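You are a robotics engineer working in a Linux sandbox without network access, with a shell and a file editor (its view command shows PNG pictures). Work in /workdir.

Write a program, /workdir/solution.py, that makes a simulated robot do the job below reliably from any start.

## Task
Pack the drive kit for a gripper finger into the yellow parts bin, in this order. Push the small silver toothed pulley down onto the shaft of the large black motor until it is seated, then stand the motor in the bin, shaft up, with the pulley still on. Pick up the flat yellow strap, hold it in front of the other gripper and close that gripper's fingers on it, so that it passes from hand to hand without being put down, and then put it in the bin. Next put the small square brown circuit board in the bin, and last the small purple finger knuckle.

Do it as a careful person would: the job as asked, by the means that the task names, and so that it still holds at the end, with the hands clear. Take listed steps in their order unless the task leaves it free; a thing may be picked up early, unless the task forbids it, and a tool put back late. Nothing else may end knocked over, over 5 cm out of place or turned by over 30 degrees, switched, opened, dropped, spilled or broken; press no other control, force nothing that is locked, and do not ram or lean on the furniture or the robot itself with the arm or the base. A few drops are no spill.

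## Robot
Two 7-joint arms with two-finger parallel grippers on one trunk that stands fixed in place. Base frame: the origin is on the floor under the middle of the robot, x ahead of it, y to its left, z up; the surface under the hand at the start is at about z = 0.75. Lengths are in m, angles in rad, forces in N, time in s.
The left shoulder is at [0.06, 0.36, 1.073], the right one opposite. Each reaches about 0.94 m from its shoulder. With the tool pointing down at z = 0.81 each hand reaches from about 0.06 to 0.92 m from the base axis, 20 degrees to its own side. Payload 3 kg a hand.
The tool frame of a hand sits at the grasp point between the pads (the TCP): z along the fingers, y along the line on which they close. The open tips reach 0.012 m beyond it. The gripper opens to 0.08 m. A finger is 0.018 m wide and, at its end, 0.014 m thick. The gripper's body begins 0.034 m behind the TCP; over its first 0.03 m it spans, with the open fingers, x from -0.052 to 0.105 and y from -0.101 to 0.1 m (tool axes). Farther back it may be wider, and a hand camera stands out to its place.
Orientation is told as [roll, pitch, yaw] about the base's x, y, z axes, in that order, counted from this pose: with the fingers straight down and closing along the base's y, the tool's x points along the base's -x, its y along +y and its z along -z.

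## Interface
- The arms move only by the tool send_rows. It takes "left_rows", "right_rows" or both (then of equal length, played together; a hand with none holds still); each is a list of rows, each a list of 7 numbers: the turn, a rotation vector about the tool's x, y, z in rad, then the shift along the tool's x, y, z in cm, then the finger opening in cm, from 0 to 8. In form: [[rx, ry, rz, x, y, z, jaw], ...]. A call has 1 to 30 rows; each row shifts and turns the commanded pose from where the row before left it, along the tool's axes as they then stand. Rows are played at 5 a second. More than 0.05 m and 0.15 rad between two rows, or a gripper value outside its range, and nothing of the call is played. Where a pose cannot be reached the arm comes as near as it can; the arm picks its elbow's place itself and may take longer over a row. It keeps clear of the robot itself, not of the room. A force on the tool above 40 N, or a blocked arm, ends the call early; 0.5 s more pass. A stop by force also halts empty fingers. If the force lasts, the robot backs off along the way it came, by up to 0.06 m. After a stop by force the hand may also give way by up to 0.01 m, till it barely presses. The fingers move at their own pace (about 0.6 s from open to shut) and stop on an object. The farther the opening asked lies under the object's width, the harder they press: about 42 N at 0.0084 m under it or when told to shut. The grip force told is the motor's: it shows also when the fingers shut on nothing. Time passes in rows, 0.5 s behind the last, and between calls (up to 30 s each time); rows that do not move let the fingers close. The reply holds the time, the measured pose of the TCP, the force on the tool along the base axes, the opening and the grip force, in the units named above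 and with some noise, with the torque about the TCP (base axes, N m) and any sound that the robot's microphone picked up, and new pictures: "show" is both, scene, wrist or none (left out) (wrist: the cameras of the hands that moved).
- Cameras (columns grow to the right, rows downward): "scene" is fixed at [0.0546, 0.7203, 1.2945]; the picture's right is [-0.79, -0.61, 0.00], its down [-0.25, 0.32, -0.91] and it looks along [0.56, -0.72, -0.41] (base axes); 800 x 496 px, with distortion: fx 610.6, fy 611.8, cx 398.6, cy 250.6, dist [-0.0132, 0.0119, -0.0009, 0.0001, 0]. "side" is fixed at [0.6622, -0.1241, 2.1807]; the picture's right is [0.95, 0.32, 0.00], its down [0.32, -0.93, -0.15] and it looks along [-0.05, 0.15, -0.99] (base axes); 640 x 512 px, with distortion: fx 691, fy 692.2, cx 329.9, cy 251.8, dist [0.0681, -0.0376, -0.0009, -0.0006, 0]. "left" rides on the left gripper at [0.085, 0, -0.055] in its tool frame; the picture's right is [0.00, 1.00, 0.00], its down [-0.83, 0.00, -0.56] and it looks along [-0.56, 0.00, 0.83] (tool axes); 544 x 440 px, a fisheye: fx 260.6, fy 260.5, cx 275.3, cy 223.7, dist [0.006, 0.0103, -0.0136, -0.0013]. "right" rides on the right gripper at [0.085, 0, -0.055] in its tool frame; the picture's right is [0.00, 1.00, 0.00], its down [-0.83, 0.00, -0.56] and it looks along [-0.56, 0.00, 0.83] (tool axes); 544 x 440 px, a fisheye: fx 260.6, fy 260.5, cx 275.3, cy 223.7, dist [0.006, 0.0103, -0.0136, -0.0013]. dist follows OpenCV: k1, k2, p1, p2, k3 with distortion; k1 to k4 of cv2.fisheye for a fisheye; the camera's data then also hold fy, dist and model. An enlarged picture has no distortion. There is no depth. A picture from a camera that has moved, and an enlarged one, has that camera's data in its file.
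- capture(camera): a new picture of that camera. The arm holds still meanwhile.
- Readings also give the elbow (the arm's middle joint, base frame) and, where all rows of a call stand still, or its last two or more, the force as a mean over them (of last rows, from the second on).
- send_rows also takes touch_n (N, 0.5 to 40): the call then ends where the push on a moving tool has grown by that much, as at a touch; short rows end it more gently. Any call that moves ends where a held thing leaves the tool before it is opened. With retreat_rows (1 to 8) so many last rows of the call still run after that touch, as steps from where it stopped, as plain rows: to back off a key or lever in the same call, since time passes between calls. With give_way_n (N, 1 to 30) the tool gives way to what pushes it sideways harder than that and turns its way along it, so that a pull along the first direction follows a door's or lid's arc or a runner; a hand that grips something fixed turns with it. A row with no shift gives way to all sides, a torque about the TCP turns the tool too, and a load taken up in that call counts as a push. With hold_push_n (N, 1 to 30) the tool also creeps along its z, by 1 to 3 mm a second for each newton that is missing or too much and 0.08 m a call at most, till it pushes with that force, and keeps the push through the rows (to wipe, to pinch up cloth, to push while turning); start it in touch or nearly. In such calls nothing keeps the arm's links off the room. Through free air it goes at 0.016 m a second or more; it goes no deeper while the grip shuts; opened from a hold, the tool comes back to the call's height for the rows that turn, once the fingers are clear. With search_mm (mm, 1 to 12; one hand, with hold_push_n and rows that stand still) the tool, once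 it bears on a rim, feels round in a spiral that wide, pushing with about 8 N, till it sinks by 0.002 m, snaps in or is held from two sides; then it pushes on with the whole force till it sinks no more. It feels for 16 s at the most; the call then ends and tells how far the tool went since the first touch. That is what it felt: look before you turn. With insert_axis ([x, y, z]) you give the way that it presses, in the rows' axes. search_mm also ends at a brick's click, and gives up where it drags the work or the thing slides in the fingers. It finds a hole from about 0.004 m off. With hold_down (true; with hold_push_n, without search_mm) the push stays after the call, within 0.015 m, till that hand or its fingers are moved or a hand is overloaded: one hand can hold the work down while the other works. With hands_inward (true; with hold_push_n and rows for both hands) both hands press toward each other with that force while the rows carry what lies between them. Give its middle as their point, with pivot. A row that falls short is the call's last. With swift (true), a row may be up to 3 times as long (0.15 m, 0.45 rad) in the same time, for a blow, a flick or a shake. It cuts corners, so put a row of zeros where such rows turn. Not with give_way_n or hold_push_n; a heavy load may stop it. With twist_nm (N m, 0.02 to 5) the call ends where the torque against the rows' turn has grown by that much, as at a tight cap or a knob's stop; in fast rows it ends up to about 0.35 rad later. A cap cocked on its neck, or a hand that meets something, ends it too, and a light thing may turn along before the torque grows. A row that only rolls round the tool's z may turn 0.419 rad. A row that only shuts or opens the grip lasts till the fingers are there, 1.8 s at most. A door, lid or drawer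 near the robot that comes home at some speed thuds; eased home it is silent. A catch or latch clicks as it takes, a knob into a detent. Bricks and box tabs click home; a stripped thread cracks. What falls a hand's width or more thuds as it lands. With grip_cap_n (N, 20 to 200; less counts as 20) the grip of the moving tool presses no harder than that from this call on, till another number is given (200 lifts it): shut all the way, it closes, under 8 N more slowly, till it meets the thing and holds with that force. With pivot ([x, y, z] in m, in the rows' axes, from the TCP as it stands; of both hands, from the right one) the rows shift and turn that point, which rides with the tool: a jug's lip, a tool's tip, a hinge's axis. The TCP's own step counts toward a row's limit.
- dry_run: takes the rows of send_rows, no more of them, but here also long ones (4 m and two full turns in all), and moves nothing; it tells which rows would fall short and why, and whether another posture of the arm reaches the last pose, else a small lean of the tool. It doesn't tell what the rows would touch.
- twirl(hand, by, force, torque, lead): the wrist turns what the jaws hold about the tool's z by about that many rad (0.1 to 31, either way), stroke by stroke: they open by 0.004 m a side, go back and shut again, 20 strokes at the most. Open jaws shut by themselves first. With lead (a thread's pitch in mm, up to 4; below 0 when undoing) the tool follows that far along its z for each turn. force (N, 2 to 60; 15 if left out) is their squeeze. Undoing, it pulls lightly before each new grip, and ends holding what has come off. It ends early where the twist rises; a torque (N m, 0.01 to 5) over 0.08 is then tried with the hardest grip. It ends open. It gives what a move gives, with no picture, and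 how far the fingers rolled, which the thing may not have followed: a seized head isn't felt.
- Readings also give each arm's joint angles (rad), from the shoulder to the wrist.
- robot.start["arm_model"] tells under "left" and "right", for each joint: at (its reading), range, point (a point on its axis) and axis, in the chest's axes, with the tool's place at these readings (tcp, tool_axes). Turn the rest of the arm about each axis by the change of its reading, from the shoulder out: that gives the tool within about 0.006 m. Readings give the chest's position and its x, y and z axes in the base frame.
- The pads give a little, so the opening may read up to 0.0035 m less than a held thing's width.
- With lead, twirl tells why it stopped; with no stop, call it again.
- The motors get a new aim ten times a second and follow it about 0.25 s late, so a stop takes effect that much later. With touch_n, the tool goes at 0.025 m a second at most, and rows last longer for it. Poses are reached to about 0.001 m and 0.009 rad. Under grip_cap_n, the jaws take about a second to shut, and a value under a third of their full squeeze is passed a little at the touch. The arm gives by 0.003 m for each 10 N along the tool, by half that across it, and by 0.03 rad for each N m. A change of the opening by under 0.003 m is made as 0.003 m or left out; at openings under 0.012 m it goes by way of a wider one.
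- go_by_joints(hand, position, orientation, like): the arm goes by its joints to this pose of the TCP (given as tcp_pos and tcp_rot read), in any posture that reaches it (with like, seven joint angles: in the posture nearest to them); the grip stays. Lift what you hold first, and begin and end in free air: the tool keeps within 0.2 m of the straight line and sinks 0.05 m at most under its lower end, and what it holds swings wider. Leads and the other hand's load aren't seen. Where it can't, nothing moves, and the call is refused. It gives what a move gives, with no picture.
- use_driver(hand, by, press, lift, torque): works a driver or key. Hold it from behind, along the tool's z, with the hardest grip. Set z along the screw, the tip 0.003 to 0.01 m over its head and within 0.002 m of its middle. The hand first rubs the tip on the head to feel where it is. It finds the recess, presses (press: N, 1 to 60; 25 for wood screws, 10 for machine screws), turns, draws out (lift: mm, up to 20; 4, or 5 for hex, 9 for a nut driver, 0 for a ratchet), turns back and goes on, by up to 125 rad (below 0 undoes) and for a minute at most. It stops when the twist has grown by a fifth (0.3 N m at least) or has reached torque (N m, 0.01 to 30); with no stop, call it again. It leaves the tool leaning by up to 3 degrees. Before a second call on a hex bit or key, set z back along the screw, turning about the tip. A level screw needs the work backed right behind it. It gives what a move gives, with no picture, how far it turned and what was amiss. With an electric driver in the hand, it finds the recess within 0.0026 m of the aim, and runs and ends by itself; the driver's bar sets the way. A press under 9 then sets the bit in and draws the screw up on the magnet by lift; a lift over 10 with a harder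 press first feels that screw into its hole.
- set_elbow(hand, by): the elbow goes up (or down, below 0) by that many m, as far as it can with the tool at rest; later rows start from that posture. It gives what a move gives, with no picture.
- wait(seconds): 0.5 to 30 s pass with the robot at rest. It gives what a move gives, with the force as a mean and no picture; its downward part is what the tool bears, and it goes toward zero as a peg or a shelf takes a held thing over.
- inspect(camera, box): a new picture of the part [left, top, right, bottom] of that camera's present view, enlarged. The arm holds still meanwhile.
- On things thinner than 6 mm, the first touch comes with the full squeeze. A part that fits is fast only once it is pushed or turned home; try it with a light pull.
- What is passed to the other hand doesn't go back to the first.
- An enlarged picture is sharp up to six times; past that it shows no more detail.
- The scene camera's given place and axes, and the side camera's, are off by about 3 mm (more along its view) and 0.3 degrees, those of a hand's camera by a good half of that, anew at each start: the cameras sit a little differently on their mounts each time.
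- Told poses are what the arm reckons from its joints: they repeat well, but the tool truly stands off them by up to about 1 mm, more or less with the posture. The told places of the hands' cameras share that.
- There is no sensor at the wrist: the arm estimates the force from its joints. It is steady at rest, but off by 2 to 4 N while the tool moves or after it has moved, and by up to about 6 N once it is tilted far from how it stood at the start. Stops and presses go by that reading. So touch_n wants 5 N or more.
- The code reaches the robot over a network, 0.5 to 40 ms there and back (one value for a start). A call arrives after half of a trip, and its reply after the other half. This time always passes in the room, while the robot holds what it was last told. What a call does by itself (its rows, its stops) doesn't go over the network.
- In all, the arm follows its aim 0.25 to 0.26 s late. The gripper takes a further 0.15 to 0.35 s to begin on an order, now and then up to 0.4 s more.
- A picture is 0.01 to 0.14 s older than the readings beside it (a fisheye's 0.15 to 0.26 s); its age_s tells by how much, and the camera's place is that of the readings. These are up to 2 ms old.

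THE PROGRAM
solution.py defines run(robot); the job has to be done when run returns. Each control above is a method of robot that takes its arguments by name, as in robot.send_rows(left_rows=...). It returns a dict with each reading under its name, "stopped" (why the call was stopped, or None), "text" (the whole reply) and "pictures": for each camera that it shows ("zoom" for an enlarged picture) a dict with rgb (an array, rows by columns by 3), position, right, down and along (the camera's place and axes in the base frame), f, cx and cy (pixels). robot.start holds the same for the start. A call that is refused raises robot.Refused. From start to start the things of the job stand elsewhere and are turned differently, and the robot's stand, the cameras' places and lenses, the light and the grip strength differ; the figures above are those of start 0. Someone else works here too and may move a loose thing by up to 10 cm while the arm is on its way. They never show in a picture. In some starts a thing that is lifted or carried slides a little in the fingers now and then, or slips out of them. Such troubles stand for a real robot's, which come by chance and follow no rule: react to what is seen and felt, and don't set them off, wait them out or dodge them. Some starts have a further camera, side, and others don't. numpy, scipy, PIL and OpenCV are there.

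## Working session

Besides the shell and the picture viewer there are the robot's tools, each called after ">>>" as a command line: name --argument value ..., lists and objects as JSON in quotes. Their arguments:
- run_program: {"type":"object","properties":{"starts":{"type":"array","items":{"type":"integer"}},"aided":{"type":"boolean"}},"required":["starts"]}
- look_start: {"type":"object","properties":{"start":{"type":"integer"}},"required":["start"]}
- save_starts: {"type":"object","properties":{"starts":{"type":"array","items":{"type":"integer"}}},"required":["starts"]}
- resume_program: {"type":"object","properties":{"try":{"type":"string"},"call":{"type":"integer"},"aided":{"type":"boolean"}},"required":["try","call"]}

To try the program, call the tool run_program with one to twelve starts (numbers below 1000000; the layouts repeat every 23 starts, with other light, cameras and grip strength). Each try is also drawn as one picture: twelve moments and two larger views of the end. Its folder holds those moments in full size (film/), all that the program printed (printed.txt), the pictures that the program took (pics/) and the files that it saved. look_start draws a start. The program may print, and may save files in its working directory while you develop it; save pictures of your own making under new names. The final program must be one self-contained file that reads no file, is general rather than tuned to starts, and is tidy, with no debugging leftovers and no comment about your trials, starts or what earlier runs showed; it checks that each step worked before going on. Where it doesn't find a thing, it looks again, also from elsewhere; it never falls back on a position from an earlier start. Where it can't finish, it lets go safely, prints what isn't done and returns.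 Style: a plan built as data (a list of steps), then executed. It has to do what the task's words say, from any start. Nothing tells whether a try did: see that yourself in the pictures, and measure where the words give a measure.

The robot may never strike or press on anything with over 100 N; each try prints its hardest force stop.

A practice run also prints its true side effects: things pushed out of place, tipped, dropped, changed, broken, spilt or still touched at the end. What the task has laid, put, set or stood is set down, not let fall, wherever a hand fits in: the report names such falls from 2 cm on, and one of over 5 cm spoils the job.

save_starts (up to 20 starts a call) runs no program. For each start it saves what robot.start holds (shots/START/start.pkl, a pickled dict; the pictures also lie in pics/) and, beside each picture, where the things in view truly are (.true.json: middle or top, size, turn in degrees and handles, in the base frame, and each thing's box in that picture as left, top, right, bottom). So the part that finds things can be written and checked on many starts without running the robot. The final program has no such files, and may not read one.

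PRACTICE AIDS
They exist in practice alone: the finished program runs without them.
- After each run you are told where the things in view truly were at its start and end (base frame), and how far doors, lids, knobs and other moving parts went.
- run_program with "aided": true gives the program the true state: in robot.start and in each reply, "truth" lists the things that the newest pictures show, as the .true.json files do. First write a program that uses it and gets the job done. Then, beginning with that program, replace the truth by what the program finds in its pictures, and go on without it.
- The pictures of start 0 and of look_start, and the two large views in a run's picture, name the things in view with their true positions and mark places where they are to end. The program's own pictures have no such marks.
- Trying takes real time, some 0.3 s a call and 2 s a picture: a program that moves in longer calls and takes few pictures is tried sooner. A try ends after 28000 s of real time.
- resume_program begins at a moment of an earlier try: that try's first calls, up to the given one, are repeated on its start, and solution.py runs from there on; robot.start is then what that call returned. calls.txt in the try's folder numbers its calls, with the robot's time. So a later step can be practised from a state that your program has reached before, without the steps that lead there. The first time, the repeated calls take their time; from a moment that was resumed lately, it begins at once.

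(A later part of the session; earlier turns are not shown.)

```bash
cd /workdir && cat src/c_room.py
```

```text
# ---------------------------------------------------------------- the room

class Room:
    """Where the known things are, and how far it is to everything else on the bench."""

    CELL = 0.008
    CORNER = np.array([0.25, -0.85, TABLE + CELL / 2])
    CELLS = (100, 205, 58)

    def __init__(self):
        self.things = {}
        self.gap = np.ones(self.CELLS, np.float32)
        self.bumps = []  # where a fingertip met something that the pictures had not shown
        self.near_edge = None

    def place(self, name, pose):
        """Note where a thing is, or with None that this is not known. What is in the bin goes with it."""
        if name == "bin" and name in self.things:
            if pose is not None:
                for packed in [other for other in self.things if other != name and self.in_bin(other)]:
                    self.things[packed] = pose @ inverse(self.things[name]) @ self.things[packed]
                self.things[name] = pose
        elif pose is None:
            self.things.pop(name, None)
        else:
            self.things[name] = pose

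    def in_bin(self, name):
        if name not in self.things or "bin" not in self.things:
            return False
        x, y, _ = np.abs(carry(inverse(self.things["bin"]), self.things[name][:3, 3]))
        return x < SIZE["bin"][0] / 2 and y < SIZE["bin"][1] / 2

    def uncarved(self, view, points):
        """Those of the cells' middles through which a view sees no bare bench nor, above its rim, the bin."""
        bench = view.looks("bench") > 0.5
        low, high = [ndimage.distance_transform_edt(bare) for bare in (bench, bench | (view.looks("yellow") > 0.5))]
        kept = []
        for part in np.array_split(points, 16):
            pixels = view.project(part)
            depth = np.where(part[:, 2] > TABLE + SIZE["bin"][2] + self.CELL, sample(high, pixels), sample(low, pixels))
            reach = 0.5 * self.CELL * view.f / np.linalg.norm(part - view.position, axis=1)
            kept.append(part[depth <= np.maximum(reach, 1.5)])
        return np.concatenate(kept)

    def map_obstacles(self, views):
        """Carve away all space through which bare bench is seen; what remains is in the way."""
        points = grid(*[np.arange(count, dtype=np.float32) * self.CELL for count in self.CELLS]).reshape(-1, 3)
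        points += self.CORNER
        for view in views:
            points = self.uncarved(view, points)

        for name, pose in self.things.items():
            x, y, _ = SIZE[name]
            top = SIZE[name][2] + min(x, y, 0.04)
            distance = box_distance(carry(inverse(pose), points), (-x / 2, -y / 2, 0), (x / 2, y / 2, top))
            points = points[distance > (0.018 if name in ("bin", "motor") else 0.008)]

        # What is left is real if it hides bench from several views, and stands on it or hides it from many.
        near, far = bench_extent(views)
        self.near_edge = near[0]
        witnesses = np.zeros(self.CELLS, int)
        cells = tuple(((points - self.CORNER) / self.CELL).round().astype(int).T)
        for view in views:
            offset = points - view.position
            behind = view.position[:2] + offset[:, :2] * (TABLE - view.position[2]) / np.minimum(offset[:, 2:], -1e-3)
            witnesses[cells] += ((behind > near) & (behind < far)).all(1) & view.shows(view.project(points))
        sure = witnesses >= 7
        sure[:, :, 0] = witnesses[:, :, 0] >= 3
        solid = ndimage.binary_propagation(sure, np.ones((3, 3, 3)), witnesses >= 3)
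        self.gap = (ndimage.distance_transform_edt(~solid) - 0.5).astype(np.float32) * self.CELL

    def distance(self, points, ignore=()):
        """How far each of these points is from the nearest obstacle, the table aside."""
        flat = points.reshape(-1, 3)
        result = ndimage.map_coordinates(self.gap, ((flat - self.CORNER) / self.CELL).T, order=1, mode="nearest")
        for name, pose in self.things.items():
            if name not in ignore:
                close = np.linalg.norm(flat - pose[:3, 3], axis=1) < np.linalg.norm(SIZE[name]) + 0.06
                local = carry(inverse(pose), flat[close])
                nearest = np.min([box_distance(local, *box) for box in BOXES[name]], 0)
                result[close] = np.minimum(result[close], nearest)
        for bump in self.bumps:
            result = np.minimum(result, np.linalg.norm(flat - bump, axis=1) - 0.005)
        return result.reshape(points.shape[:-1])

    def clearance(self, poses, surface, ignore=()):
        """The clearance of a hand's surface at each of these poses."""
        return self.distance(np.array([carry(pose, surface) for pose in poses]), ignore).min(1)

    def arm_clearance(self, arm, joints):
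        return self.distance(arm.forearm(joints)).min(1) - 0.06

    def route(self, arm, goal):
        """A short path to the goal that keeps clear of everything and, if it can, keeps a load over the bench."""
        start, end = arm.coordinates(arm.pose), arm.coordinates(goal)
        surface = arm.surface()[::3]
        detours = [(x, y) for x in (0.42, 0.52, 0.62) for y in np.linspace(start[1], end[1], 3)]
        detours += [(x + dx, y + dy) for x, y in (start[:2], end[:2])
                    for dx, dy in ((-0.12, 0), (-0.09, 0.09), (-0.09, -0.09), (0, 0.12), (0, -0.12))]
        options = [[end]]
        for height in max(start[2], end[2]) + np.array([0, 0.04, 0.08, 0.14, 0.22, 0.30]):
            up, over = np.r_[start[:2], height, start[3:]], np.r_[end[:2], height, end[3:]]
            options.append([up, over, end])
            for spot in detours:
                turn = [np.r_[spot, height, start[3:]], np.r_[spot, height, end[3:]]]
                options.append([up, *turn, over, end])
                options.append([np.r_[spot, start[2:]], *turn, np.r_[spot, end[2:]], end])
        edge = min(start[0], end[0], self.near_edge + 0.05) if arm.load else -np.inf
        options.sort(key=lambda stops: np.linalg.norm(np.diff([start, *stops], axis=0)[:, :3], axis=1).sum()
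                     + 0.02 * len(stops) + (min(stop[0] for stop in stops) < edge))
        at_start, at_end = self.clearance([arm.pose, goal], surface)
        best, best_margin = None, -ROOMY + TIGHT
        for stops in options:
            path = arm.path(stops)
            wanted = np.minimum(at_start + 0.1 * np.linalg.norm(path[:, :3, 3] - start[:3], axis=1),
                                at_end + 0.1 * np.linalg.norm(path[:, :3, 3] - end[:3], axis=1)) - 0.004
            wanted = np.clip(wanted, min(TIGHT, at_start, at_end), ROOMY)
            clear = self.clearance(path, surface)
            margin = (clear - wanted).min()
            if margin <= best_margin or clear.min() < min(TIGHT, at_start, at_end) - 0.002:
                continue
            joints = arm.track(path)
            if joints is None:
                continue
            links = self.arm_clearance(arm, joints)
            margin = min(margin, links.min() - min(0.01, links[0] - 0.004, links[-1] - 0.004))
            if margin >= 0:
                return path
            if margin > best_margin:
                best, best_margin = path, margin
        if best is None:
            raise Trouble(f"the {arm.name} hand has no clear way")
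        return best

    def bin_relief(self, cells, margin):
        """Over these spots of the bin's frame, the height of what lies within the margin."""
        relief = np.full(cells.shape[:-1], BIN_FLOOR)
        for name in ("bin", "motor"):
            if name in self.things:
                place = inverse(self.things["bin"]) @ self.things[name]
                local = carry(inverse(place), cells)[..., :2]
                for low, high in BOXES[name]:
                    under = box_distance(local, low[:2], high[:2]) < margin
                    relief[under] = np.maximum(relief[under], place[2, 3] + high[2] + 0.001)
        return relief


# ---------------------------------------------------------------- choosing grasps and places

ROCK = np.radians(27)
ROCKING = about((-0.009, 0, FINGERTIP), frame(pitch=ROCK))  # the hand leans over a corner of its fingertips


class Grip:
    """A way to hold a thing: the tool's frame in the thing's, and the width between the pads.

    The height is that of the fingertips over the thing's foot. With a shift, the thing juts out away
    from the camera. A flat thing gives the pads little to hold; a rocked grip turns it deeper in.
    """

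    def __init__(self, name, yaw, width, height, shift=0.0, pitch=0.0, cost=0.0, rocked=False):
        self.name, self.width, self.rocked = name, width, rocked
        self.style = (width, height, shift, pitch, rocked)
        self.opening = min(OPEN, width + 0.018)
        self.cost = cost + (1 if name == "motor" else 6) * abs(pitch)
        self.pose = frame(yaw=yaw) @ tool(-shift, 0, height + FINGERTIP * np.cos(pitch) + 0.009 * abs(np.sin(pitch)), pitch=pitch)
        self.last_pose = self.pose @ ROCKING if rocked else self.pose
        turned = rocked * (ROCK - 0.009 * np.sin(ROCK) / (shift + SIZE[name][0] / 2))
        self.load = name, about((0, 0, FINGERTIP - 0.002), frame(pitch=-turned)) @ inverse(self.pose)
        self.firm = rocked or SIZE[name][2] - height > 2 * SHALLOW


def grips(name):
    """The ways to take a thing off the table."""
    length, width, _ = SIZE[name]
    halves, quarters = (0, np.pi), np.arange(4) * np.pi / 2
    pitches = np.radians([0, 12, -12, 24])
    if name == "pulley":
        return [Grip(name, yaw, width, height, pitch=pitch, cost=cost) for yaw in np.arange(24) * np.pi / 12
                for pitch in pitches[:3] for height, cost in ((0.004, 0), (0.007, 0.5))]
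    if name == "motor":
        return [Grip(name, yaw, width, 0.035, shift, pitch, cost) for yaw in quarters
                for pitch in np.radians([0, 8, 16, -15]) for shift, cost in ((0, 0), (0.01, 0.5))]
    if name == "knuckle":
        return [Grip(name, yaw, width, 0.0015, pitch=pitch) for yaw in halves for pitch in pitches]
    if name == "strap":
        sides = [(yaw, width) for yaw in halves]
        rocked, plain = ((0, 0), (0.018, 0.1), (0.034, 0.3)), (0, 0.018, -0.018, 0.034, -0.034)
    else:
        sides = list(zip(quarters, (width, length) * 2))
        rocked, plain = ((0.011, 0), (0.006, 0.5)), (0, 0.007)
    return ([Grip(name, *side, 0, shift, cost=cost, rocked=True) for side in sides for shift, cost in rocked]
            + [Grip(name, *side, 0, shift, pitch, 1.5 + 10 * abs(shift)) for side in sides for shift in plain for pitch in pitches])


def presses(name, top, pitches, shift=0.0):
    """The ways to set the shut fingertips, or in a leaning hand their lower edge, on a thing's top."""
    return [Grip(name, yaw, 0.0, top, shift + 0.009 * np.sign(pitch) * np.cos(pitch) - FINGERTIP * np.sin(pitch),
                 pitch, 5 * abs(pitch))
            for yaw in np.arange(24) * np.pi / 12 for pitch in np.radians(pitches)]


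def way_out(room, name, hand):
    """The best shift for dragging a thing into the open, under a shut hand at this pose."""
    place = room.things[name]
    points = np.vstack([carry(place, SURFACE[name]), carry(hand, hand_points(0.0))[::3]])
    shifts = [shift for shift in circle(0.06, 0) if place[0, 3] + shift[0] > room.near_edge + 0.05]

    def room_along(shift):
        clear = np.array([room.distance(points + share * shift, (name,)).min() for share in np.linspace(0, 1, 13)])
        return np.minimum(clear, ROOMY).mean() + 3 * clear.min()

    return max(shifts, key=room_along, default=(0.06, 0, 0))


def approach_cost(room, arm, poses, surfaces, ignore, hover=HOVER):
    """What it costs to come straight down to each of these poses; infinite where it cannot be done."""
    joints, cost = arm.postures(poses)
    cost = np.maximum(cost, arm.postures([raised(pose, hover) for pose in poses])[1])
    links = room.arm_clearance(arm, joints)
    for i in np.nonzero(np.isfinite(cost))[0]:
        way = [raised(poses[i], height) for height in np.linspace(0, hover, 6)]
        clear = min(room.clearance(way, surfaces[i], ignore).min(), links[i] + 0.01)
        cost[i] += 2 * max(0, 1 - clear / 0.02) ** 2 + 4 * max(0, 1 - clear / TIGHT) if clear > 0.003 else np.inf
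    return cost


def best_grasp(room, arms, place, choices, onward):
    """The best (cost, arm, grip) for a thing at this place, or (inf, None, None).

    onward(arm, grip) tells the cost of the next move. Without it the thing is only to be shifted.
    """
    poses = [place @ pose for grip in choices for pose in (grip.pose, grip.last_pose)]
    surfaces = [hand_points(opening) for grip in choices for opening in (grip.opening, grip.width)]
    options = []
    for arm in arms:
        costs = approach_cost(room, arm, poses, surfaces, (choices[0].name,)).reshape(-1, 2).max(1)
        for cost, grip in zip(costs, choices):
            ready = alike(arm.pose, raised(place @ grip.pose, HOVER), 0.012, 0.15)
            options.append((cost + grip.cost + 0.4 * (not ready) + 4 * (bool(onward) and not grip.firm), arm, grip))
    best = np.inf, None, None
    for cost, arm, grip in sorted(options, key=lambda option: option[0]):
        if cost + 0.3 < best[0] and cost + (onward(arm, grip) if onward else 0) < best[0]:
            best = cost + (onward(arm, grip) if onward else 0), arm, grip
    return best


def remembered(onward):
    """The same costs of the next move, worked out only once for grips that differ by their yaw alone."""
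    known = {}

    def cost(arm, grip):
        if (arm, grip.style) not in known:
            known[arm, grip.style] = onward(arm, grip)
        return known[arm, grip.style]

    return onward and cost


def free_spots(room, name):
    """The roomiest frames on the table before the robot for putting a thing down, each as (cost, frame)."""
    spots = grid(room.near_edge + np.arange(0.1, 0.35, 0.06), np.arange(-0.3, 0.31, 0.06), [TABLE]).reshape(-1, 3)
    space = room.distance(spots + (0, 0, 0.01), (name,)) - max(SIZE[name]) / 2
    costs = np.where(space > 0.02, abs(spots[:, 1]) + 10 * np.maximum(0, 0.08 - space), np.inf)
    return [(costs[i], frame(*spots[i], yaw=yaw)) for i in np.argsort(costs)[:20] if np.isfinite(costs[i])
            for yaw in np.arange(0, 2 * np.pi / SYMMETRY[name] - 1e-6, np.pi / 4)]


def handy_spots(room, arms, name, onward):
    """The free spots, each with the cost of taking the thing from there and going on with it."""
    choices = [grip for grip in grips(name) if grip.cost < 0.4]
    return [(0.3 * cost + best_grasp(room, arms, spot, choices, onward)[0], spot) for cost, spot in free_spots(room, name)]


def shaft_place(room, arm, load):
    """The best tool pose with the pulley seated on the shaft, as (cost, pose)."""
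    seat = carry(room.things["motor"], (0, 0, SEAT))
    goals = [frame(*seat, yaw=yaw) @ inverse(load[1]) for yaw in np.arange(24) * np.pi / 12]
    costs = approach_cost(room, arm, goals, [hand_points(0.034)] * len(goals), ("motor", "pulley"), 0.06)
    costs += [0.3 * turn_between(arm.pose, goal) for goal in goals]
    return costs.min(), goals[costs.argmin()]


def bin_lookout(room, arm):
    """The best pose from which a hand's camera sees all of the bin's floor, as (cost, pose)."""
    stands = [tool(x, y, z, pitch=pitch) for y in (0, -0.04, 0.04)
              for x, z, pitch in ((0.055, 0.19, 0.3), (0.075, 0.20, 0.0), (0.04, 0.20, 0.0))]
    poses = [room.things["bin"] @ frame(yaw=yaw) @ stand for yaw in (0, np.pi) for stand in stands]
    costs = approach_cost(room, arm, poses, [arm.surface()] * len(poses), (), 0.0)
    costs += [turn_between(arm.pose, pose) + 10 * np.linalg.norm((arm.pose - pose)[:3, 3]).round(1) + 0.1 * (i % len(stands))
              for i, pose in enumerate(poses)]
    return costs.min(), poses[costs.argmin()]


def bin_hover(pose):
    """The pose straight above this one from which a hand goes down into the bin."""
    return raised(pose, TABLE + SIZE["bin"][2] + 0.08 - pose[2, 3])


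def release_opening(width):
    return min(OPEN, width + 0.012)


def bin_place(room, arm, load, width):
    """The best tool pose for letting go of a load that wide in the bin, as (cost, pose), or (inf, None).

    The hand's width only fits along the bin, with the camera hanging outside a side wall. The motor
    is set down upright, against a side and halfway back, which leaves room for the hand beside it.
    For the small things the hand leans, so as to bring them as near to the floor as it can.
    """
    name, held = load
    hand = hand_points(release_opening(width))
    hand = hand[hand[:, 2] > -0.135]
    if name == "motor":
        level = inverse(held)
        level[:3, 3] = 0
        leans = [(0.0, frame(yaw=-yaw_of(level @ FINGERS_DOWN)) @ level)]
    else:
        leans = [(pitch + abs(roll), tool(pitch=pitch, roll=roll)) for pitch in np.radians(range(0, 31, 6))
                 for roll in np.radians(range(-15, 16, 5))]
    cells = grid(np.arange(-0.2, 0.2, 0.001), np.arange(-0.22, 0.22, 0.001), [0.0])[:, :, 0]
    beneath = [(inverse(room.things[other]) @ room.things["bin"], BOXES[other][0])
               for other in ("strap", "board") if room.in_bin(other)]
    options = {1: [], -1: []}
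    for margin, penalty in ((0.009, 0.0), (0.007, 0.3), (0.005, 1.2)):
        relief = room.bin_relief(cells, margin)

        def lowest(points, places):
            index = ((places[:, None, :2] - cells[0, 0, :2] + points[:, :2]) * 1000 + 0.5).astype(int)
            return (relief[index[..., 0], index[..., 1]] - points[:, 2]).max(1)

        for side, (lean, turn) in itertools.product(options, leans):
            turn = frame(yaw=np.pi * (side < 0)) @ turn
            body = carry(turn @ held, SURFACE[name])
            resting = BIN_FLOOR - body[:, 2].min()
            places = grid(side * np.arange(-0.06, -0.005, 0.003), np.arange(-0.084, 0.002, 0.004), [0.0]).reshape(-1, 3)
            places = places[lowest(body, places) < resting + 0.001]
            places[:, 2] = np.maximum(lowest(carry(turn, hand), places), resting)
            if name == "motor":
                costs = 10 * (0.06 - abs(places[:, 0]) - places[:, 1]) + 150 * np.maximum(0, -0.018 - places[:, 1])
                costs[places[:, 2] > resting + 0.0005] = np.inf
            else:
                feet = places + body.mean(0) - (0, 0, SIZE[name][2] / 2)
                falls = feet[:, 2] - BIN_FLOOR
                for local, (low, high) in beneath:
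                    falls -= high[2] * (box_distance(carry(local, feet)[:, :2], low[:2], high[:2]) == 0)
                costs = np.where(falls < 0.04, 0.5 * lean + 30 * falls + 200 * np.maximum(0, falls - 0.017), np.inf)
            options[side] += [(penalty + cost, place, turn) for cost, place in zip(costs, places) if cost < np.inf]

    options = [option for some in options.values() for option in sorted(some, key=lambda option: option[0])[:400]]
    if not options:
        return np.inf, None
    poses = [room.things["bin"] @ frame(*place) @ turn for _, place, turn in options]
    costs = [option[0] for option in options] + arm.postures(poses)[1]
    whole = hand_points(release_opening(width), load)
    for i in np.argsort(costs)[:np.isfinite(costs).sum()][:300:2]:
        extra = approach_cost(room, arm, [poses[i]], [whole], tuple(room.things), (bin_hover(poses[i]) - poses[i])[2, 3])[0]
        if np.isfinite(extra):
            return options[i][0] + extra, poses[i]
    return np.inf, None
```

```bash
cd /workdir && cat src/d_job.py
```

```text
# ---------------------------------------------------------------- the job

class Job:
    """The robot, what is known of the bench, and the steps of the plan."""

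    def __init__(self, robot):
        self.robot = robot
        self.arms = [Arm(name, robot.start) for name in ("left", "right")]
        self.room = Room()
        self.surveys = 0
        self.put_away, self.fallen = set(), set()
        self.receiver = {}
        self.snapped = False

    def other(self, arm):
        return self.arms[arm is self.arms[0]]

    def holder(self, name):
        return next((arm for arm in self.arms if arm.load and arm.load[0] == name), None)

    # ------------------------------------------------------------ moving

    def note(self, reply):
        for arm in self.arms:
            arm.note(reply)
        self.snapped |= "snap" in str(reply.get("heard"))
        return reply

    def play(self, paths, **options):
        """Send the arms along paths {arm: poses}. Gives why they were stopped, if so; raises if a load is lost."""
        count = max(len(path) for path in paths.values())
        rows = {}
        for arm, path in paths.items():
            poses = np.array([arm.pose, *path, *[path[-1]] * (count - len(path))])
            steps = inverse(poses[:-1]) @ poses[1:]
            rows[f"{arm.name}_rows"] = np.column_stack([Rotation.from_matrix(steps[:, :3, :3]).as_rotvec(),
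                                                        100 * steps[:, :3, 3], [100 * arm.jaw] * count]).tolist()
        for first in range(0, count, 30):
            part = {key: whole[first:first + 30] for key, whole in rows.items()}
            stopped = self.note(self.robot.send_rows(**part, **options))["stopped"]
            if stopped:
                break
        if stopped and "left the tool" in stopped:
            self.note(self.robot.wait(seconds=1))
        for arm in self.arms:
            if arm.load and arm.width < 0.003:
                (name, held), arm.load = arm.load, None
                self.room.things[name] = standing(arm.pose @ held)
                self.fallen.add(name)
                raise Trouble(f"the {name} slipped out of the {arm.name} hand")
        return stopped

    def move(self, arm, *goals, stride=0.02, **options):
        """Go straight through these poses. Tells whether the hand got there without a stop."""
        return not self.play({arm: arm.path([arm.coordinates(goal) for goal in goals], stride)}, **options)

    def travel(self, arm, goal, alone=True):
        """Go to a pose by a clear way, once the other arm is out of the way."""
        if alone:
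            self.park(self.other(arm))
        if not alike(arm.pose, goal, 0.003, 0.02):
            stopped = self.play({arm: self.room.route(arm, goal)})
            if not alike(arm.pose, goal, 0.015, 0.1):
                raise Trouble(f"the {arm.name} hand did not get where it should: {stopped}")

    def park(self, arm):
        x, y, z = np.add(HOLD, (self.room.near_edge, 0, 0)) if arm.load else PARK
        goal = tool(x, arm.side * y, z)
        if not alike(arm.pose, goal, 0.03, 0.2):
            self.travel(arm, goal, alone=False)
            easy = arm.postures([goal])[0][0]
            if abs(arm.joints - easy).max() > 0.5:
                self.note(self.robot.go_by_joints(hand=arm.name, position=goal[:3, 3].tolist(),
                                                  orientation=[0, 0, 0], like=easy.tolist()))

    def park_both(self):
        for arm in self.arms:
            self.park(arm)

    def lower(self, arm, goal, creep=0.012):
        """Come straight down to a pose, slowly at the end, ready to stop at a touch. Gives the height still missing."""
        self.move(arm, raised(goal, max(arm.pose[2, 3] - goal[2, 3], creep)))
        if self.move(arm, raised(goal, creep), stride=0.005, touch_n=10):
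            self.move(arm, goal, stride=0.002, touch_n=7)
        return arm.pose[2, 3] - goal[2, 3]

    def rise(self, arm, height):
        if not self.move(arm, raised(arm.pose, height)):
            raise Trouble(f"the {arm.name} hand was stopped on its way up")

    def set_jaw(self, arm, opening, **options):
        arm.jaw = opening
        self.play({arm: [arm.pose]}, **options)

    def let_go(self, arm, opening):
        arm.load = None
        self.set_jaw(arm, opening)

    def shut_on(self, arm, grip):
        """Close the fingers and tell whether they have stopped on something of the right width."""
        self.set_jaw(arm, 0.0, grip_cap_n=20 if grip.rocked else 200)
        if abs(arm.width + 0.001 - grip.width) > 0.004:
            self.set_jaw(arm, grip.opening)
            return False
        arm.load = grip.load
        return True

    def rock(self, arm):
        """Lean the hand and press lightly, so that the table turns a flat thing deeper into the fingers."""
        leaning = arm.pose @ ROCKING
        if self.move(arm, raised(arm.pose, 0.003), raised(leaning, 0.003)):
            self.move(arm, raised(leaning, -0.002), stride=0.0006, touch_n=9)
        self.set_jaw(arm, 0.0, grip_cap_n=200)

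    # ------------------------------------------------------------ looking

    def view(self, arm):
        self.note(self.robot.wait(seconds=0.5))
        return View(self.robot.capture(camera=arm.name)["pictures"][arm.name], arm.tint, arm.pose[:3, :3] @ arm.mount)

    def enlarge(self, arm, whole, name, pose):
        """An enlarged picture of where the whole picture shows a thing at this pose."""
        pixels = whole.project(carry(pose, SURFACE[name]))
        middle = (pixels.min(0) + pixels.max(0)) / 2
        half = min(max(0.6 * np.ptp(pixels, axis=0).max() + 14, 45), whole.size.min() / 2 - 1)
        middle = np.clip(middle, half, whole.size - half)
        reply = self.robot.inspect(camera=arm.name, box=[int(edge) for edge in (*middle - half, *middle + half)])
        return View(reply["pictures"]["zoom"], whole.tint, arm.pose[:3, :3] @ arm.mount)

    def survey(self):
        """Look the bench over from above with both hands: find the things and map the obstacles."""
        if self.surveys:
            self.park_both()
        views = {arm: [] for arm in self.arms}
        self.play({arm: arm.path([arm.coordinates(raised(arm.pose, max(0, SURVEY[0][2] - arm.pose[2, 3])))])
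                   for arm in self.arms})
        for x, y, z, *turn in np.add(SURVEY, self.surveys % 2 * np.array(ELSEWHERE)):
            yaw, pitch = np.radians(turn)
            self.play({arm: arm.path([arm.coordinates(tool(x, arm.side * y, z, -arm.side * yaw, pitch))])
                       for arm in self.arms})
            for arm in self.arms:
                views[arm].append((self.view(arm), arm.pose))
        if not self.surveys:
            for arm in self.arms:
                arm.tint = np.median([view.tint for view, _ in views[arm]], 0)
                arm.mount = np.median([mount_error(view, pose) for view, pose in views[arm]], 0)
                for view, pose in views[arm]:
                    view.position += pose[:3, :3] @ arm.mount
        self.surveys += 1
        views = [view for arm in self.arms for view, _ in views[arm]]
        for name in SIZE:
            if not self.holder(name) and name not in self.put_away:
                self.room.place(name, find(name, views))
        self.room.map_obstacles(views)

    def locate(self, name):
        """Make sure that a thing's place is known, searching the bench again if it is not."""
        if name not in self.room.things:
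            self.survey()
        if name not in self.room.things:
            raise Trouble(f"the {name} is nowhere to be seen")

    def look(self, arm, name):
        """Measure a thing anew from close by, as it may have been moved. Gives the close view of it."""
        whole = self.view(arm)
        expected = self.room.things.pop(name)
        candidates = spot(name, [whole], expected[:2, 3] - 0.15, expected[:2, 3] + 0.15, expected[2, 3])
        candidates.sort(key=lambda candidate: -candidate[0] - 0.3 * alike(candidate[1], expected, 0.01, np.inf))
        for _, guess in candidates[:3]:
            _, guess = refine(name, [whole], guess, (0.003,))
            close = self.enlarge(arm, whole, name, guess)
            fit, pose = refine(name, [close], guess, (0.002, 0.0007))
            if fit > 0.4:
                self.room.things[name] = pose
                return close
        raise Trouble(f"the {name} is not where it was")

    def look_at_load(self, arm):
        """Measure how the hand holds its load, which may have slid in the fingers."""
        name, held = arm.load
        fit, held = refine_held(self.enlarge(arm, self.view(arm), name, arm.pose @ held), arm.pose, arm.load)
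        if fit > 0.68:
            arm.load = name, held

    def confirm(self, name, seen):
        """Count a thing as put away. If it was not seen in its place, first seek it on the bench."""
        self.put_away.discard(name)
        if not seen:
            expected = self.room.things.get(name)
            self.survey()
            if name not in self.room.things:
                self.room.place(name, expected)
                print(f"the {name} has left the bench, but could not be seen in its place")
            elif not self.room.in_bin(name):
                raise Trouble(f"the {name} is still on the bench")
        self.put_away.add(name)

    # ------------------------------------------------------------ taking and putting

    def reach_for(self, choices, arms, onward=None):
        """Bring a hand over a thing that it has just measured. Gives the arm and the best of these grips.

        Where no hand can both take the thing and go on well with it, it is first shifted to a better spot.
        """
        name = choices[0].name
        self.locate(name)
        looked, shifts, costs = None, 0, remembered(onward)
        for _ in range(7):
            cost, arm, grip = best_grasp(self.room, arms, self.room.things[name], choices, costs)
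            if onward and shifts < 2 and (arm is None or cost > DETOUR and not looked and not shifts):
                if self.make_reachable(name, arms, costs, cost - DETOUR):
                    looked, shifts, costs = None, shifts + 1, remembered(onward)
                    continue
            if arm is None:
                break
            hover = raised(self.room.things[name] @ grip.pose, HOVER)
            if looked is arm and alike(arm.pose, hover, 0.025, 0.3):
                return arm, grip
            self.travel(arm, hover)
            self.look(arm, name)
            looked = arm
        raise Trouble(f"found no way to get at the {name}")

    def make_reachable(self, name, arms, onward, limit):
        """Shift a thing to a spot where it costs less than the limit. Tells whether anything was shifted.

        A thing that cannot be gripped where it lies is dragged out. Where nothing else helps, the motor is in the way.
        """
        place = self.room.things[name]
        touches = presses(name, SIZE[name][2], (0, 25, -25, 40), 0.3 * min(SIZE[name][:2]))
        spots = []
        if best_grasp(self.room, arms, place, grips(name), None)[1]:
            spots = [(cost, spot) for cost, spot in handy_spots(self.room, arms, name, onward) if cost < limit]
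        elif name != "motor" and best_grasp(self.room, self.arms, place, touches, None)[1]:
            self.drag(*self.reach_for(touches, self.arms))
            return True
        if not spots and name == "pulley" and limit == np.inf:
            name, spots = "motor", free_spots(self.room, "motor")
        if spots:
            self.set_down(self.take(name, arms), spots)
        return bool(spots)

    def drag(self, arm, touch):
        """Press the shut fingertips lightly on a thing and slide it into the open."""
        place = self.room.things[touch.name]
        shift = frame(*way_out(self.room, touch.name, place @ touch.pose))
        self.set_jaw(arm, 0.0)
        self.lower(arm, place @ touch.pose)
        self.move(arm, shift @ arm.pose, stride=0.003, hold_push_n=6, insert_axis=(-arm.pose[2, :3]).tolist())
        self.room.things[touch.name] = shift @ place
        self.rise(arm, HOVER)

    def take(self, name, arms, onward=None, regrips=2):
        """Pick a thing off the table with one of these arms, and give that arm.

        onward(arm, grip) tells the cost of the next move. Without it the thing is only to be shifted:
        it stays low, and any grip will do.
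        """
        arm, grip = self.reach_for(grips(name), arms, onward)
        place = self.room.things[name]
        self.set_jaw(arm, grip.opening)
        missing = self.lower(arm, place @ grip.pose)
        if missing > 0.003:
            self.room.bumps += [carry(arm.pose, (0, side * (grip.opening / 2 + 0.007), FINGERTIP)) for side in (-1, 1)]
        if missing > 0.003 or not self.shut_on(arm, grip):
            self.rise(arm, HOVER - missing)
            raise Trouble(f"the fingers missed the {name}")
        del self.room.things[name]
        if grip.rocked:
            self.rock(arm)
        self.rise(arm, LOW)
        if name in EDGES:
            self.look_at_load(arm)
        if onward and regrips and grip.firm and grip_depth(arm.load) < SHALLOW:
            self.set_down(arm, [(0, place)])
            return self.take(name, arms, onward, regrips - 1)
        return arm

    def set_down(self, arm, spots):
        """Put what the hand holds on the table, at the best of these spots (cost, frame)."""
        name, held = arm.load
        opening = min(OPEN, arm.width + 0.016)
        turns = np.arange(0, 2 * np.pi - 1e-6, 2 * np.pi / min(SYMMETRY[name], 4))
        spots = [(cost, spot @ frame(yaw=yaw)) for cost, spot in spots for yaw in turns]
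        goals = [spot @ inverse(held) for _, spot in spots]
        costs = approach_cost(self.room, arm, goals, [hand_points(opening, arm.load)] * len(goals), ())
        costs += [cost + 0.1 * turn_between(arm.pose, goal) for (cost, _), goal in zip(spots, goals)]
        best = costs.argmin()
        if not np.isfinite(costs[best]):
            raise Trouble(f"found no place to put the {name} down")
        self.travel(arm, raised(goals[best], LOW))
        self.lower(arm, raised(goals[best], -0.001))
        self.let_go(arm, opening)
        self.room.things[name] = spots[best][1]
        self.rise(arm, HOVER)

    def take_stock(self, put_down):
        """After a trouble: put down what is held, if told to, and with empty hands survey the bench anew."""
        for arm in self.arms:
            if arm.load and put_down:
                self.set_down(arm, free_spots(self.room, arm.load[0]))
        if not any(arm.load for arm in self.arms):
            self.survey()

    # ------------------------------------------------------------ the pulley

    def line_up(self, arm):
        """Hold the pulley over the shaft and measure both. Gives the tool pose with the pulley seated."""
        looked = False
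        for _ in range(5):
            cost, goal = shaft_place(self.room, arm, arm.load)
            if not np.isfinite(cost):
                raise Trouble("the hand with the pulley cannot get over the motor")
            if looked and alike(arm.pose, raised(goal, 0.045), 0.015, 0.15):
                return goal
            self.travel(arm, raised(goal, 0.045))
            self.look(arm, "motor")
            self.look_at_load(arm)
            looked = True
        raise Trouble("the motor does not stay in its place")

    def push_down(self, arm, force, **options):
        self.play({arm: [arm.pose] * 10}, hold_push_n=force, insert_axis=(-arm.pose[2, :3]).tolist(), **options)

    def thread(self, arm, goal, search):
        """Lower the pulley over the shaft, feeling for it that many mm around if need be. Tells whether it went on."""
        def on_shaft():
            return arm.pose[2, 3] - goal[2, 3] < (SHAFT_TOP - SEAT) / 2

        self.lower(arm, goal, creep=0.02)
        if not on_shaft():
            self.push_down(arm, 12, search_mm=search)
        return on_shaft()

    def slide_pulley_on(self):
        """Put the pulley on the motor's shaft and see that it stays there."""
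        self.locate("motor")
        if "pulley" in self.put_away:
            return
        arm = self.holder("pulley") or self.take("pulley", self.arms, lambda arm, grip: shaft_place(self.room, arm, grip.load)[0])
        for search in (2, 3):
            if self.thread(arm, self.line_up(arm), search):
                break
            self.rise(arm, 0.035)
        else:
            raise Trouble("the pulley did not find the shaft")
        self.let_go(arm, 0.034)
        self.put_away.add("pulley")
        self.rise(arm, HOVER)
        self.confirm("pulley", shows_pulley_on(self.look(arm, "motor"), self.room.things["motor"]))

    def press_pulley(self):
        """Press on the pulley with the shut fingertips, harder and harder, until it is heard to snap home."""
        if self.snapped:
            return
        arm, press = self.reach_for(presses("motor", SEAT + SIZE["pulley"][2], (0, 12, -12)), self.arms)
        self.set_jaw(arm, 0.0)
        if self.lower(arm, self.room.things["motor"] @ press.pose) < 0.005:
            self.push_down(arm, 30)
            for stride in (0.001, 0.003):
                if not self.snapped:
                    self.move(arm, raised(arm.pose, -0.02), stride=stride)
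        self.rise(arm, HOVER)
        self.set_jaw(arm, OPEN)
        if not self.snapped:
            raise Trouble("the pulley did not snap home")

    # ------------------------------------------------------------ from hand to hand

    def hand_over(self, name):
        """One hand holds the thing up before the other, which takes it by its free end."""
        if name in self.receiver:
            return
        self.locate("bin")
        takes = [Grip(name, yaw, SIZE[name][1], -0.007, shift=0.036) for yaw in (0, np.pi)]
        onward = {self.other(arm): bin_place(self.room, arm, takes[0].load, takes[0].width)[0] for arm in self.arms}
        giver = self.holder(name)
        if not giver:
            self.locate(name)
            giver = min(self.arms, key=lambda arm: onward[arm] + best_grasp(self.room, [arm], self.room.things[name], grips(name), None)[0])
            self.take(name, [giver], lambda arm, grip: 0.0)
        taker = self.other(giver)
        underside = frame(z=SIZE[name][2], roll=np.pi)
        fingers = inverse(giver.load[1])[:3, 3]
        options = []
        for take, spin in itertools.product(takes, np.arange(8) * np.pi / 4):
            held_at = frame(self.room.near_edge) @ frame(*MEETING, pitch=spin, roll=-giver.side * np.pi / 2)
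            poses = {giver: held_at @ inverse(giver.load[1]), taker: held_at @ underside @ take.pose}
            if abs((underside @ take.pose)[0, 3] - fingers[0]) > 0.028:
                strain = sum(arm.postures([pose])[1][0] for arm, pose in poses.items())
                turns = [abs(arm.coordinates(pose)[5] - arm.coordinates(arm.pose)[5]) for arm, pose in poses.items()]
                options.append((strain + 0.1 * turns[0] + 0.3 * turns[1], take, poses[giver]))
        _, take, offer = min(options, key=lambda option: option[0])
        self.travel(giver, offer)

        def accept(short_by=0.0):
            return giver.pose @ giver.load[1] @ underside @ take.pose @ frame(z=-short_by)

        self.set_jaw(taker, take.opening)
        self.travel(taker, accept(0.09), alone=False)
        self.look_at_load(giver)
        arrived = self.move(taker, accept(0.04)) and self.move(taker, accept(), stride=0.005, touch_n=10)
        if not (arrived and self.shut_on(taker, take)):
            self.move(taker, taker.pose @ frame(z=-0.09))
            raise Trouble(f"the {taker.name} hand missed the {name}")
        self.let_go(giver, take.opening)
        self.move(giver, giver.pose @ frame(z=-0.08))
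        self.receiver[name] = taker
        self.park(giver)
        self.park(taker)

    # ------------------------------------------------------------ the bin

    def put_in_bin(self, name):
        arms = [self.receiver[name]] if name in self.receiver else self.arms
        arm = self.holder(name) or self.take(name, arms, lambda arm, grip: bin_place(self.room, arm, grip.load, grip.width)[0])
        _, goal = bin_place(self.room, arm, arm.load, arm.width)
        if goal is None:
            raise Trouble(f"the {arm.name} hand cannot bring the {name} into the bin")
        self.travel(arm, bin_hover(goal))
        if not bin_stays(self.view(arm), self.room.things["bin"]):
            self.survey()
            raise Trouble("the bin was not where it had been")
        press = 0.003 if name == "motor" else 0.0
        missing = self.lower(arm, raised(goal, -press)) - press
        if missing > 0.012:
            self.move(arm, bin_hover(arm.pose))
            raise Trouble(f"the hand met something {100 * missing:.1f} cm above its place in the bin")
        self.room.things[name] = standing(arm.pose @ arm.load[1], TABLE + BIN_FLOOR)
        self.let_go(arm, release_opening(arm.width))
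        self.move(arm, bin_hover(arm.pose))

    def seen_in_bin(self, name):
        """Look into the bin and tell whether a thing is there; the motor has to stand, with its pulley on."""
        (_, lookout), arm = min(((bin_lookout(self.room, arm), arm) for arm in self.arms), key=lambda option: option[0][0])
        self.travel(arm, lookout)
        whole = self.view(arm)
        if name not in ("motor", "strap"):
            return shows_colour_in(whole, self.room.things["bin"], name)
        if name not in self.room.things:
            return False
        expected = standing(self.room.things[name], TABLE + BIN_FLOOR)
        close = self.enlarge(arm, whole, name, expected)
        if name == "strap":
            return shows_strap_at(close, expected)
        fit, pose = refine(name, [close], expected, (0.004, 0.002, 0.0007))
        if fit > 0.4:
            self.room.things[name] = pose
        return fit > 0.4 and shows_pulley_on(close, pose)

    def pack(self, name):
        """Put a thing in the bin and see that it is there."""
        self.locate("bin")
        gone = name in self.fallen and name not in self.room.things and not self.holder(name)
        if not (gone or self.room.in_bin(name)):
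            self.put_in_bin(name)
        self.confirm(name, self.seen_in_bin(name))


def attempt(job, title, action, *arguments):
    """Do something, and tell whether it went without trouble."""
    try:
        action(*arguments)
    except (Trouble, job.robot.Refused) as trouble:
        print(f"{title}: {trouble}")
        return False
    return True


def run(robot):
    job = Job(robot)
    for number, (title, step, arguments) in enumerate(PLAN):
        for tries in range(1, ATTEMPTS + 1):
            if attempt(job, title, getattr(job, step), *arguments):
                print("done:", title)
                break
            attempt(job, "take stock", job.take_stock, tries % 2 == 0)
        else:
            print("NOT done:", "; ".join(title for title, _, _ in PLAN[number:]))
            break
    attempt(job, "take the hands away", job.park_both)
```

```bash
cd /workdir && cat build.sh; cat src/a_base.py
```

```text
#!/bin/sh
# usage: build.sh dev|final [until]
cd /workdir; cat src/a_base.py src/b_view.py src/c_room.py src/d_job.py > prog.py
case $1 in
 final) cp prog.py solution.py;;
 dev) printf 'import sys\nsys.path.insert(0,"/workdir/tools")\nimport dev\ndef run(robot): dev.run(robot,until=%s)\n' ${2:-None} > solution.py;;
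esac
"""Pack the drive kit for a gripper finger into the yellow parts bin.

The hand cameras first survey the bench, which gives a map of the obstacles and
the places of the parts. The steps of PLAN then run one after another. Each
looks again just before it acts, checks its result and is repeated if need be.

Frames are 4 x 4 matrices. A thing's own frame lies in the middle of its foot,
with z up and x along its length. Units are m, rad and N.
"""
import copy
import functools
import itertools

import cv2
import numpy as np
from scipy import ndimage, optimize
from scipy.spatial.transform import Rotation

PLAN = [
    ("survey the bench", "survey", ()),
    ("slide the pulley onto the motor's shaft", "slide_pulley_on", ()),
    ("press the pulley home", "press_pulley", ()),
    ("stand the motor in the bin", "pack", ("motor",)),
    ("pass the strap from hand to hand", "hand_over", ("strap",)),
    ("put the strap in the bin", "pack", ("strap",)),
    ("put the circuit board in the bin", "pack", ("board",)),
    ("put the knuckle in the bin", "pack", ("knuckle",)),
]
ATTEMPTS = 8

TABLE = 0.75
SIZE = {
    "bin": (0.147, 0.232, 0.125),
    "motor": (0.057, 0.057, 0.051),
    "pulley": (0.0177, 0.0177, 0.016),
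    "strap": (0.094, 0.018, 0.004),
    "board": (0.034, 0.040, 0.004),
    "knuckle": (0.032, 0.014, 0.012),
}
BIN_FLOOR = 0.004
BIN_FRONT = 0.072      # height of the low wall, at the bin's -y end
PLATE_TOP = 0.0492     # the motor's grey face
BOSS_RADIUS = 0.0134   # the bright disc round the motor's shaft
BOSS_TOP = 0.0507
SEAT = 0.052           # height of the pulley's foot when it is home
SHAFT_TOP = 0.0672

# The room that each thing takes, as boxes (low corner, high corner).
BOXES = {name: [((-x / 2, -y / 2, 0), (x / 2, y / 2, z))] for name, (x, y, z) in SIZE.items()}
BOXES["motor"].append(((-0.009, -0.009, 0), (0.009, 0.009, SHAFT_TOP)))
BOXES["bin"] = [
    ((-0.075, -0.117, 0), (-0.070, 0.117, 0.125)),
    ((0.070, -0.117, 0), (0.075, 0.117, 0.125)),
    ((-0.075, 0.112, 0), (0.075, 0.117, 0.125)),
    ((-0.075, 0.102, 0.108), (0.075, 0.117, 0.125)),
    ((-0.075, -0.117, 0), (0.075, -0.111, BIN_FRONT)),
    ((-0.075, -0.117, 0), (-0.061, -0.111, 0.125)),
    ((0.061, -0.117, 0), (0.075, -0.111, 0.125)),
]

FINGERTIP = 0.012  # how far the tips reach beyond the TCP
OPEN = 0.08
HOVER = 0.10       # height over a grasp from which the hand looks and descends
LOW = 0.04         # height at which a thing is shifted about on the bench
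SHALLOW = 0.003    # a thing that lies less deep between the pads is gripped anew
DETOUR = 2.5       # cost of shifting a thing on the bench before it is taken for good
ROOMY = 0.025      # clearance wanted in free travel
TIGHT = 0.005      # least clearance accepted close to things

# Survey poses (x, |y|, z, yaw, pitch; in degrees), mirrored for the two hands.
SURVEY = [(0.36, 0.20, 1.28, 0, 0), (0.45, 0.60, 1.28, 0, 0), (0.64, 0.42, 1.28, 45, 0), (0.78, 0.40, 1.28, 170, 20),
          (0.76, 0.17, 1.28, 180, 20), (0.66, 0.18, 1.26, 100, 0), (0.50, 0.20, 1.30, 90, 0), (0.56, 0.17, 1.22, 0, 0)]
ELSEWHERE = (-0.03, 0.05, 0, -20, 0)  # added to them in every second survey
PARK = (0.34, 0.46, 1.12)             # (x, |y|, z) of an idle hand
HOLD = (0.11, 0.20, 1.05)             # the same for one with a load, x counted from the bench's edge
MEETING = (0.11, 0, 1.02)             # where a thing passes from hand to hand, x counted likewise


class Trouble(Exception):
    """A step did not go as it should and has to be taken up again."""


# ---------------------------------------------------------------- geometry

FINGERS_DOWN = np.diag([-1.0, 1.0, -1.0, 1.0])


def frame(x=0.0, y=0.0, z=0.0, yaw=0.0, pitch=0.0, roll=0.0):
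    result = np.eye(4)
    result[:3, :3] = Rotation.from_euler("xyz", (roll, pitch, yaw)).as_matrix()
    result[:3, 3] = x, y, z
    return result


def tool(*place, **turn):
    """A tool frame. At yaw 0 its camera is on the -x side; pitch raises the camera."""
    return frame(*place, **turn) @ FINGERS_DOWN


def raised(pose, height):
    return frame(z=height) @ pose


def inverse(pose):
    return np.linalg.inv(pose)


def about(point, motion):
    """A motion that turns about this point instead of the origin."""
    return frame(*point) @ motion @ inverse(frame(*point))


def alike(pose, other, distance, angle):
    return np.linalg.norm((pose - other)[:3, 3]) < distance and turn_between(pose, other) < angle


def turn_between(pose, other):
    return Rotation.from_matrix(pose[:3, :3].T @ other[:3, :3]).magnitude()


def carry(pose, points):
    """Points given in a frame, as they lie in that frame's parent."""
    return np.asarray(points) @ pose[:3, :3].T + pose[:3, 3]


def yaw_of(pose):
    return np.arctan2(pose[1, 0], pose[0, 0])


def standing(pose, floor=TABLE):
    """The level frame on the floor under a pose."""
    return frame(*pose[:2, 3], floor, yaw=yaw_of(pose))


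def grid(*axes):
    return np.stack(np.meshgrid(*axes, indexing="ij"), -1)


def prism(outline, y_range, spacing=0.008):
    """Points on the surface of a quadrilateral in (x, z) that is drawn out along y."""
    a, b, c, d = np.array(outline, float)
    lengths = np.linalg.norm([b - a, c - d], axis=1).max(), np.linalg.norm(d - a), np.ptp(y_range)
    share = grid(*[np.linspace(0, 1, int(np.ceil(n / spacing)) + 1) for n in lengths]).reshape(-1, 3)
    u, v, w = share[((share == 0) | (share == 1)).any(1)].T[..., None]
    xz = (1 - v) * (a + u * (b - a)) + v * (d + u * (c - d))
    return np.column_stack([xz[:, 0], y_range[0] + w * (y_range[1] - y_range[0]), xz[:, 1]])


def block(low, high, **options):
    outline = [(low[0], low[2]), (high[0], low[2]), (high[0], high[2]), (low[0], high[2])]
    return prism(outline, (low[1], high[1]), **options)


def box_distance(points, low, high):
    outside = np.maximum(np.subtract(low, points), np.subtract(points, high))
    return np.linalg.norm(np.maximum(outside, 0), axis=-1)


SURFACE = {name: np.vstack([block(*box) for box in boxes]) for name, boxes in BOXES.items()}

GRIPPER = np.vstack([
    prism([(-0.020, -0.034), (0.020, -0.034), (0.032, -0.100), (-0.032, -0.100)], (-0.104, 0.104)),  # body
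    block((-0.054, -0.018, -0.095), (-0.025, 0.018, -0.047)),                                        # its box
    prism([(0.099, -0.048), (0.114, -0.070), (0.092, -0.085), (0.076, -0.063)], (-0.014, 0.014)),    # camera
    prism([(0.028, -0.093), (0.088, -0.068), (0.088, -0.079), (0.028, -0.104)], (-0.005, 0.005)),    # its stalk
    block((-0.014, -0.104, -0.127), (0.014, 0.104, -0.100)),                                         # connector
    block((-0.044, -0.092, -0.155), (0.044, 0.092, -0.108)),                                         # flange
    block((-0.042, -0.042, -0.260), (0.042, 0.042, -0.160)),                                         # last joint
])


def hand_points(opening, load=None):
    """The surface of a hand in its tool frame, with the load (name, frame) that it holds."""
    finger = np.vstack([block((-0.009, 0, -0.010), (0.009, 0.014, FINGERTIP)),
                        block((-0.0105, 0, -0.034), (0.0105, 0.026, -0.015))]) + (0, opening / 2, 0)
    held = [carry(load[1], SURFACE[load[0]])] if load else []
    return np.vstack([GRIPPER, finger, finger * (1, -1, 1), *held])


def grip_depth(load):
    """How far a load reaches in between the pads."""
    name, held = load
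    points = carry(held, block(*BOXES[name][0], spacing=0.001))
    return FINGERTIP - points[abs(points[:, 0]) < 0.009, 2].min(initial=FINGERTIP)


# ---------------------------------------------------------------- the arms

class Arm:
    """One arm: its last readings, what it holds, and a model of its joints."""

    def __init__(self, name, start):
        model = start["arm_model"][name]
        chest = np.eye(4)
        chest[:3, :3], chest[:3, 3] = np.transpose(start["chest axes"]), start["chest position"]
        self.name = name
        self.side = 1 if name == "left" else -1
        self.zero, self.range = np.array(model["at"]), np.array(model["range"])
        self.points = carry(chest, model["point"])
        self.axes = np.array(model["axis"]) @ chest[:3, :3].T
        self.axes /= np.linalg.norm(self.axes, axis=1, keepdims=True)
        self.note(start)
        self.zero_pose = self.pose
        self.jaw = OPEN
        self.load = None
        self.tint, self.mount = None, np.zeros(3)

    def note(self, reply):
        """Take over the readings that a reply holds for this arm."""
        if f"{self.name}_tcp_pos" in reply:
            self.pose = tool(*reply[f"{self.name}_tcp_pos"], *reply[f"{self.name}_tcp_rot"][::-1])
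            self.joints = np.array(reply[f"{self.name}_joint angles"])
            self.width = reply[f"{self.name}_grip_width"]
            self.force = np.array(reply[f"{self.name}_force"])

    def surface(self):
        return hand_points(max(self.jaw, self.width), self.load)

    def azimuth(self, position):
        return np.arctan2(position[..., 1] - self.points[0, 1], position[..., 0] - self.points[0, 0])

    def coordinates(self, poses):
        """Poses as (x, y, z, tilt about x, tilt about y, spin), the spin within the wrist's range."""
        turn = (poses @ FINGERS_DOWN)[..., :3, :3]
        axis = np.cross((0, 0, 1), turn[..., 2])
        angle = np.arccos(np.clip(turn[..., 2, 2], -1, 1))
        tilt = axis / np.sinc(angle / np.pi)[..., None]
        rest = Rotation.from_rotvec(-tilt).as_matrix() @ turn
        middle = self.azimuth(poses[..., :3, 3]) + self.side * self.range[6].mean()
        spin = middle + (np.arctan2(rest[..., 1, 0], rest[..., 0, 0]) - middle + np.pi) % (2 * np.pi) - np.pi
        return np.concatenate([poses[..., :3, 3], tilt[..., :2], spin[..., None]], -1)

    def path(self, stops, stride=0.035):
        """The poses, a row apart, that lead through these coordinates, resting a row at each."""
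        steps, last = [], self.coordinates(self.pose)
        for stop in stops:
            way = stop - last
            count = max(np.linalg.norm(way[:3]) / stride, (np.linalg.norm(way[3:5]) + abs(way[5])) / 0.12)
            if count > 0.01:
                steps += [*np.linspace(last, stop, int(np.ceil(count)) + 1)[1:], stop]
            last = stop
        steps = np.array(steps or [last])
        poses = np.tile(np.eye(4), (len(steps), 1, 1))
        tilt = Rotation.from_rotvec(np.pad(steps[:, 3:5], ((0, 0), (0, 1))))
        poses[:, :3, :3] = (tilt * Rotation.from_rotvec(np.outer(steps[:, 5], (0, 0, 1)))).as_matrix()
        poses[:, :3, 3] = steps[:, :3]
        return poses @ FINGERS_DOWN

    def forward(self, joints):
        """For rows of joint angles: a point on each joint's axis, the axes, and the tool frame."""
        motion = np.tile(np.eye(4), (len(joints), 1, 1))
        points, axes = [], []
        for point, axis, angle in zip(self.points, self.axes, (joints - self.zero).T):
            points.append(motion[:, :3, :3] @ point + motion[:, :3, 3])
            axes.append(motion[:, :3, :3] @ axis)
            cross = np.cross(np.eye(3), axis)
            step = np.tile(np.eye(4), (len(joints), 1, 1))
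            step[:, :3, :3] += np.sin(angle)[:, None, None] * cross + (1 - np.cos(angle))[:, None, None] * cross @ cross
            step[:, :3, 3] = point - step[:, :3, :3] @ point
            motion = motion @ step
        return np.stack(points, 1), np.stack(axes, 1), motion @ self.zero_pose

    def solve(self, joints, goals, rounds):
        """Move rows of joint angles toward their goals; also tells which have arrived."""
        for remaining in range(rounds, -1, -1):
            points, axes, poses = self.forward(joints)
            turn = Rotation.from_matrix(goals[:, :3, :3] @ poses[:, :3, :3].transpose(0, 2, 1)).as_rotvec()
            error = np.hstack([goals[:, :3, 3] - poses[:, :3, 3], 0.3 * turn])
            if not remaining:
                return joints, np.linalg.norm(error, axis=1) < 0.002
            effect = np.concatenate([np.cross(axes, poses[:, None, :3, 3] - points), 0.3 * axes], 2)
            step = (effect @ np.linalg.solve(effect.transpose(0, 2, 1) @ effect + 1e-4 * np.eye(6), error[..., None]))[..., 0]
            step /= np.maximum(1, np.abs(step).max(1, keepdims=True) / 0.4)
            joints = np.clip(joints + step, self.range[:, 0] + 0.05, self.range[:, 1] - 0.05)

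    def postures(self, goals):
        """Elbow-up joint angles for these poses, and their strain: 0 if easy, infinite if out of reach."""
        goals = np.array(goals)
        place = self.coordinates(goals)
        joints = np.tile((0, 0.3, 0, 1.9, 0, 0.9, 0.0), (len(goals), 1))
        joints[:, 0] = -self.side * self.azimuth(place)
        joints[:, 6] = joints[:, 0] + self.side * place[:, 5]
        joints, arrived = self.solve(joints, goals, 12)
        slack = np.minimum(joints - self.range[:, 0], self.range[:, 1] - joints).min(1)
        strain = np.maximum(0, 1 - slack / 0.5) + np.maximum(0, 1.1 - joints[:, 3]) * 2
        return joints, np.where(arrived & (slack > 0.12) & (joints[:, 3] > 0.6), strain, np.inf)

    def track(self, path):
        """The joint angles along a path from where the arm is, or None if it cannot follow."""
        joints, result = self.joints[None], []
        for pose in path:
            joints, arrived = self.solve(joints, pose[None], 3)
            if not arrived[0]:
                return None
            result.append(joints[0])
        return np.array(result)

    def forearm(self, joints):
        """Middles of balls, 0.06 m in radius, that cover the forearm and the wrist."""
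        points, axes, _ = self.forward(joints)
        elbow, wrist, across = points[:, 3], points[:, 5], axes[:, 5]
        line = [wrist + share * (elbow - wrist) for share in (0, 0.15, 0.3, 0.5, 0.7)]
        return np.stack(line + [p + s * 0.035 * across for p in line[:3] for s in (-1, 1)], 1)
```

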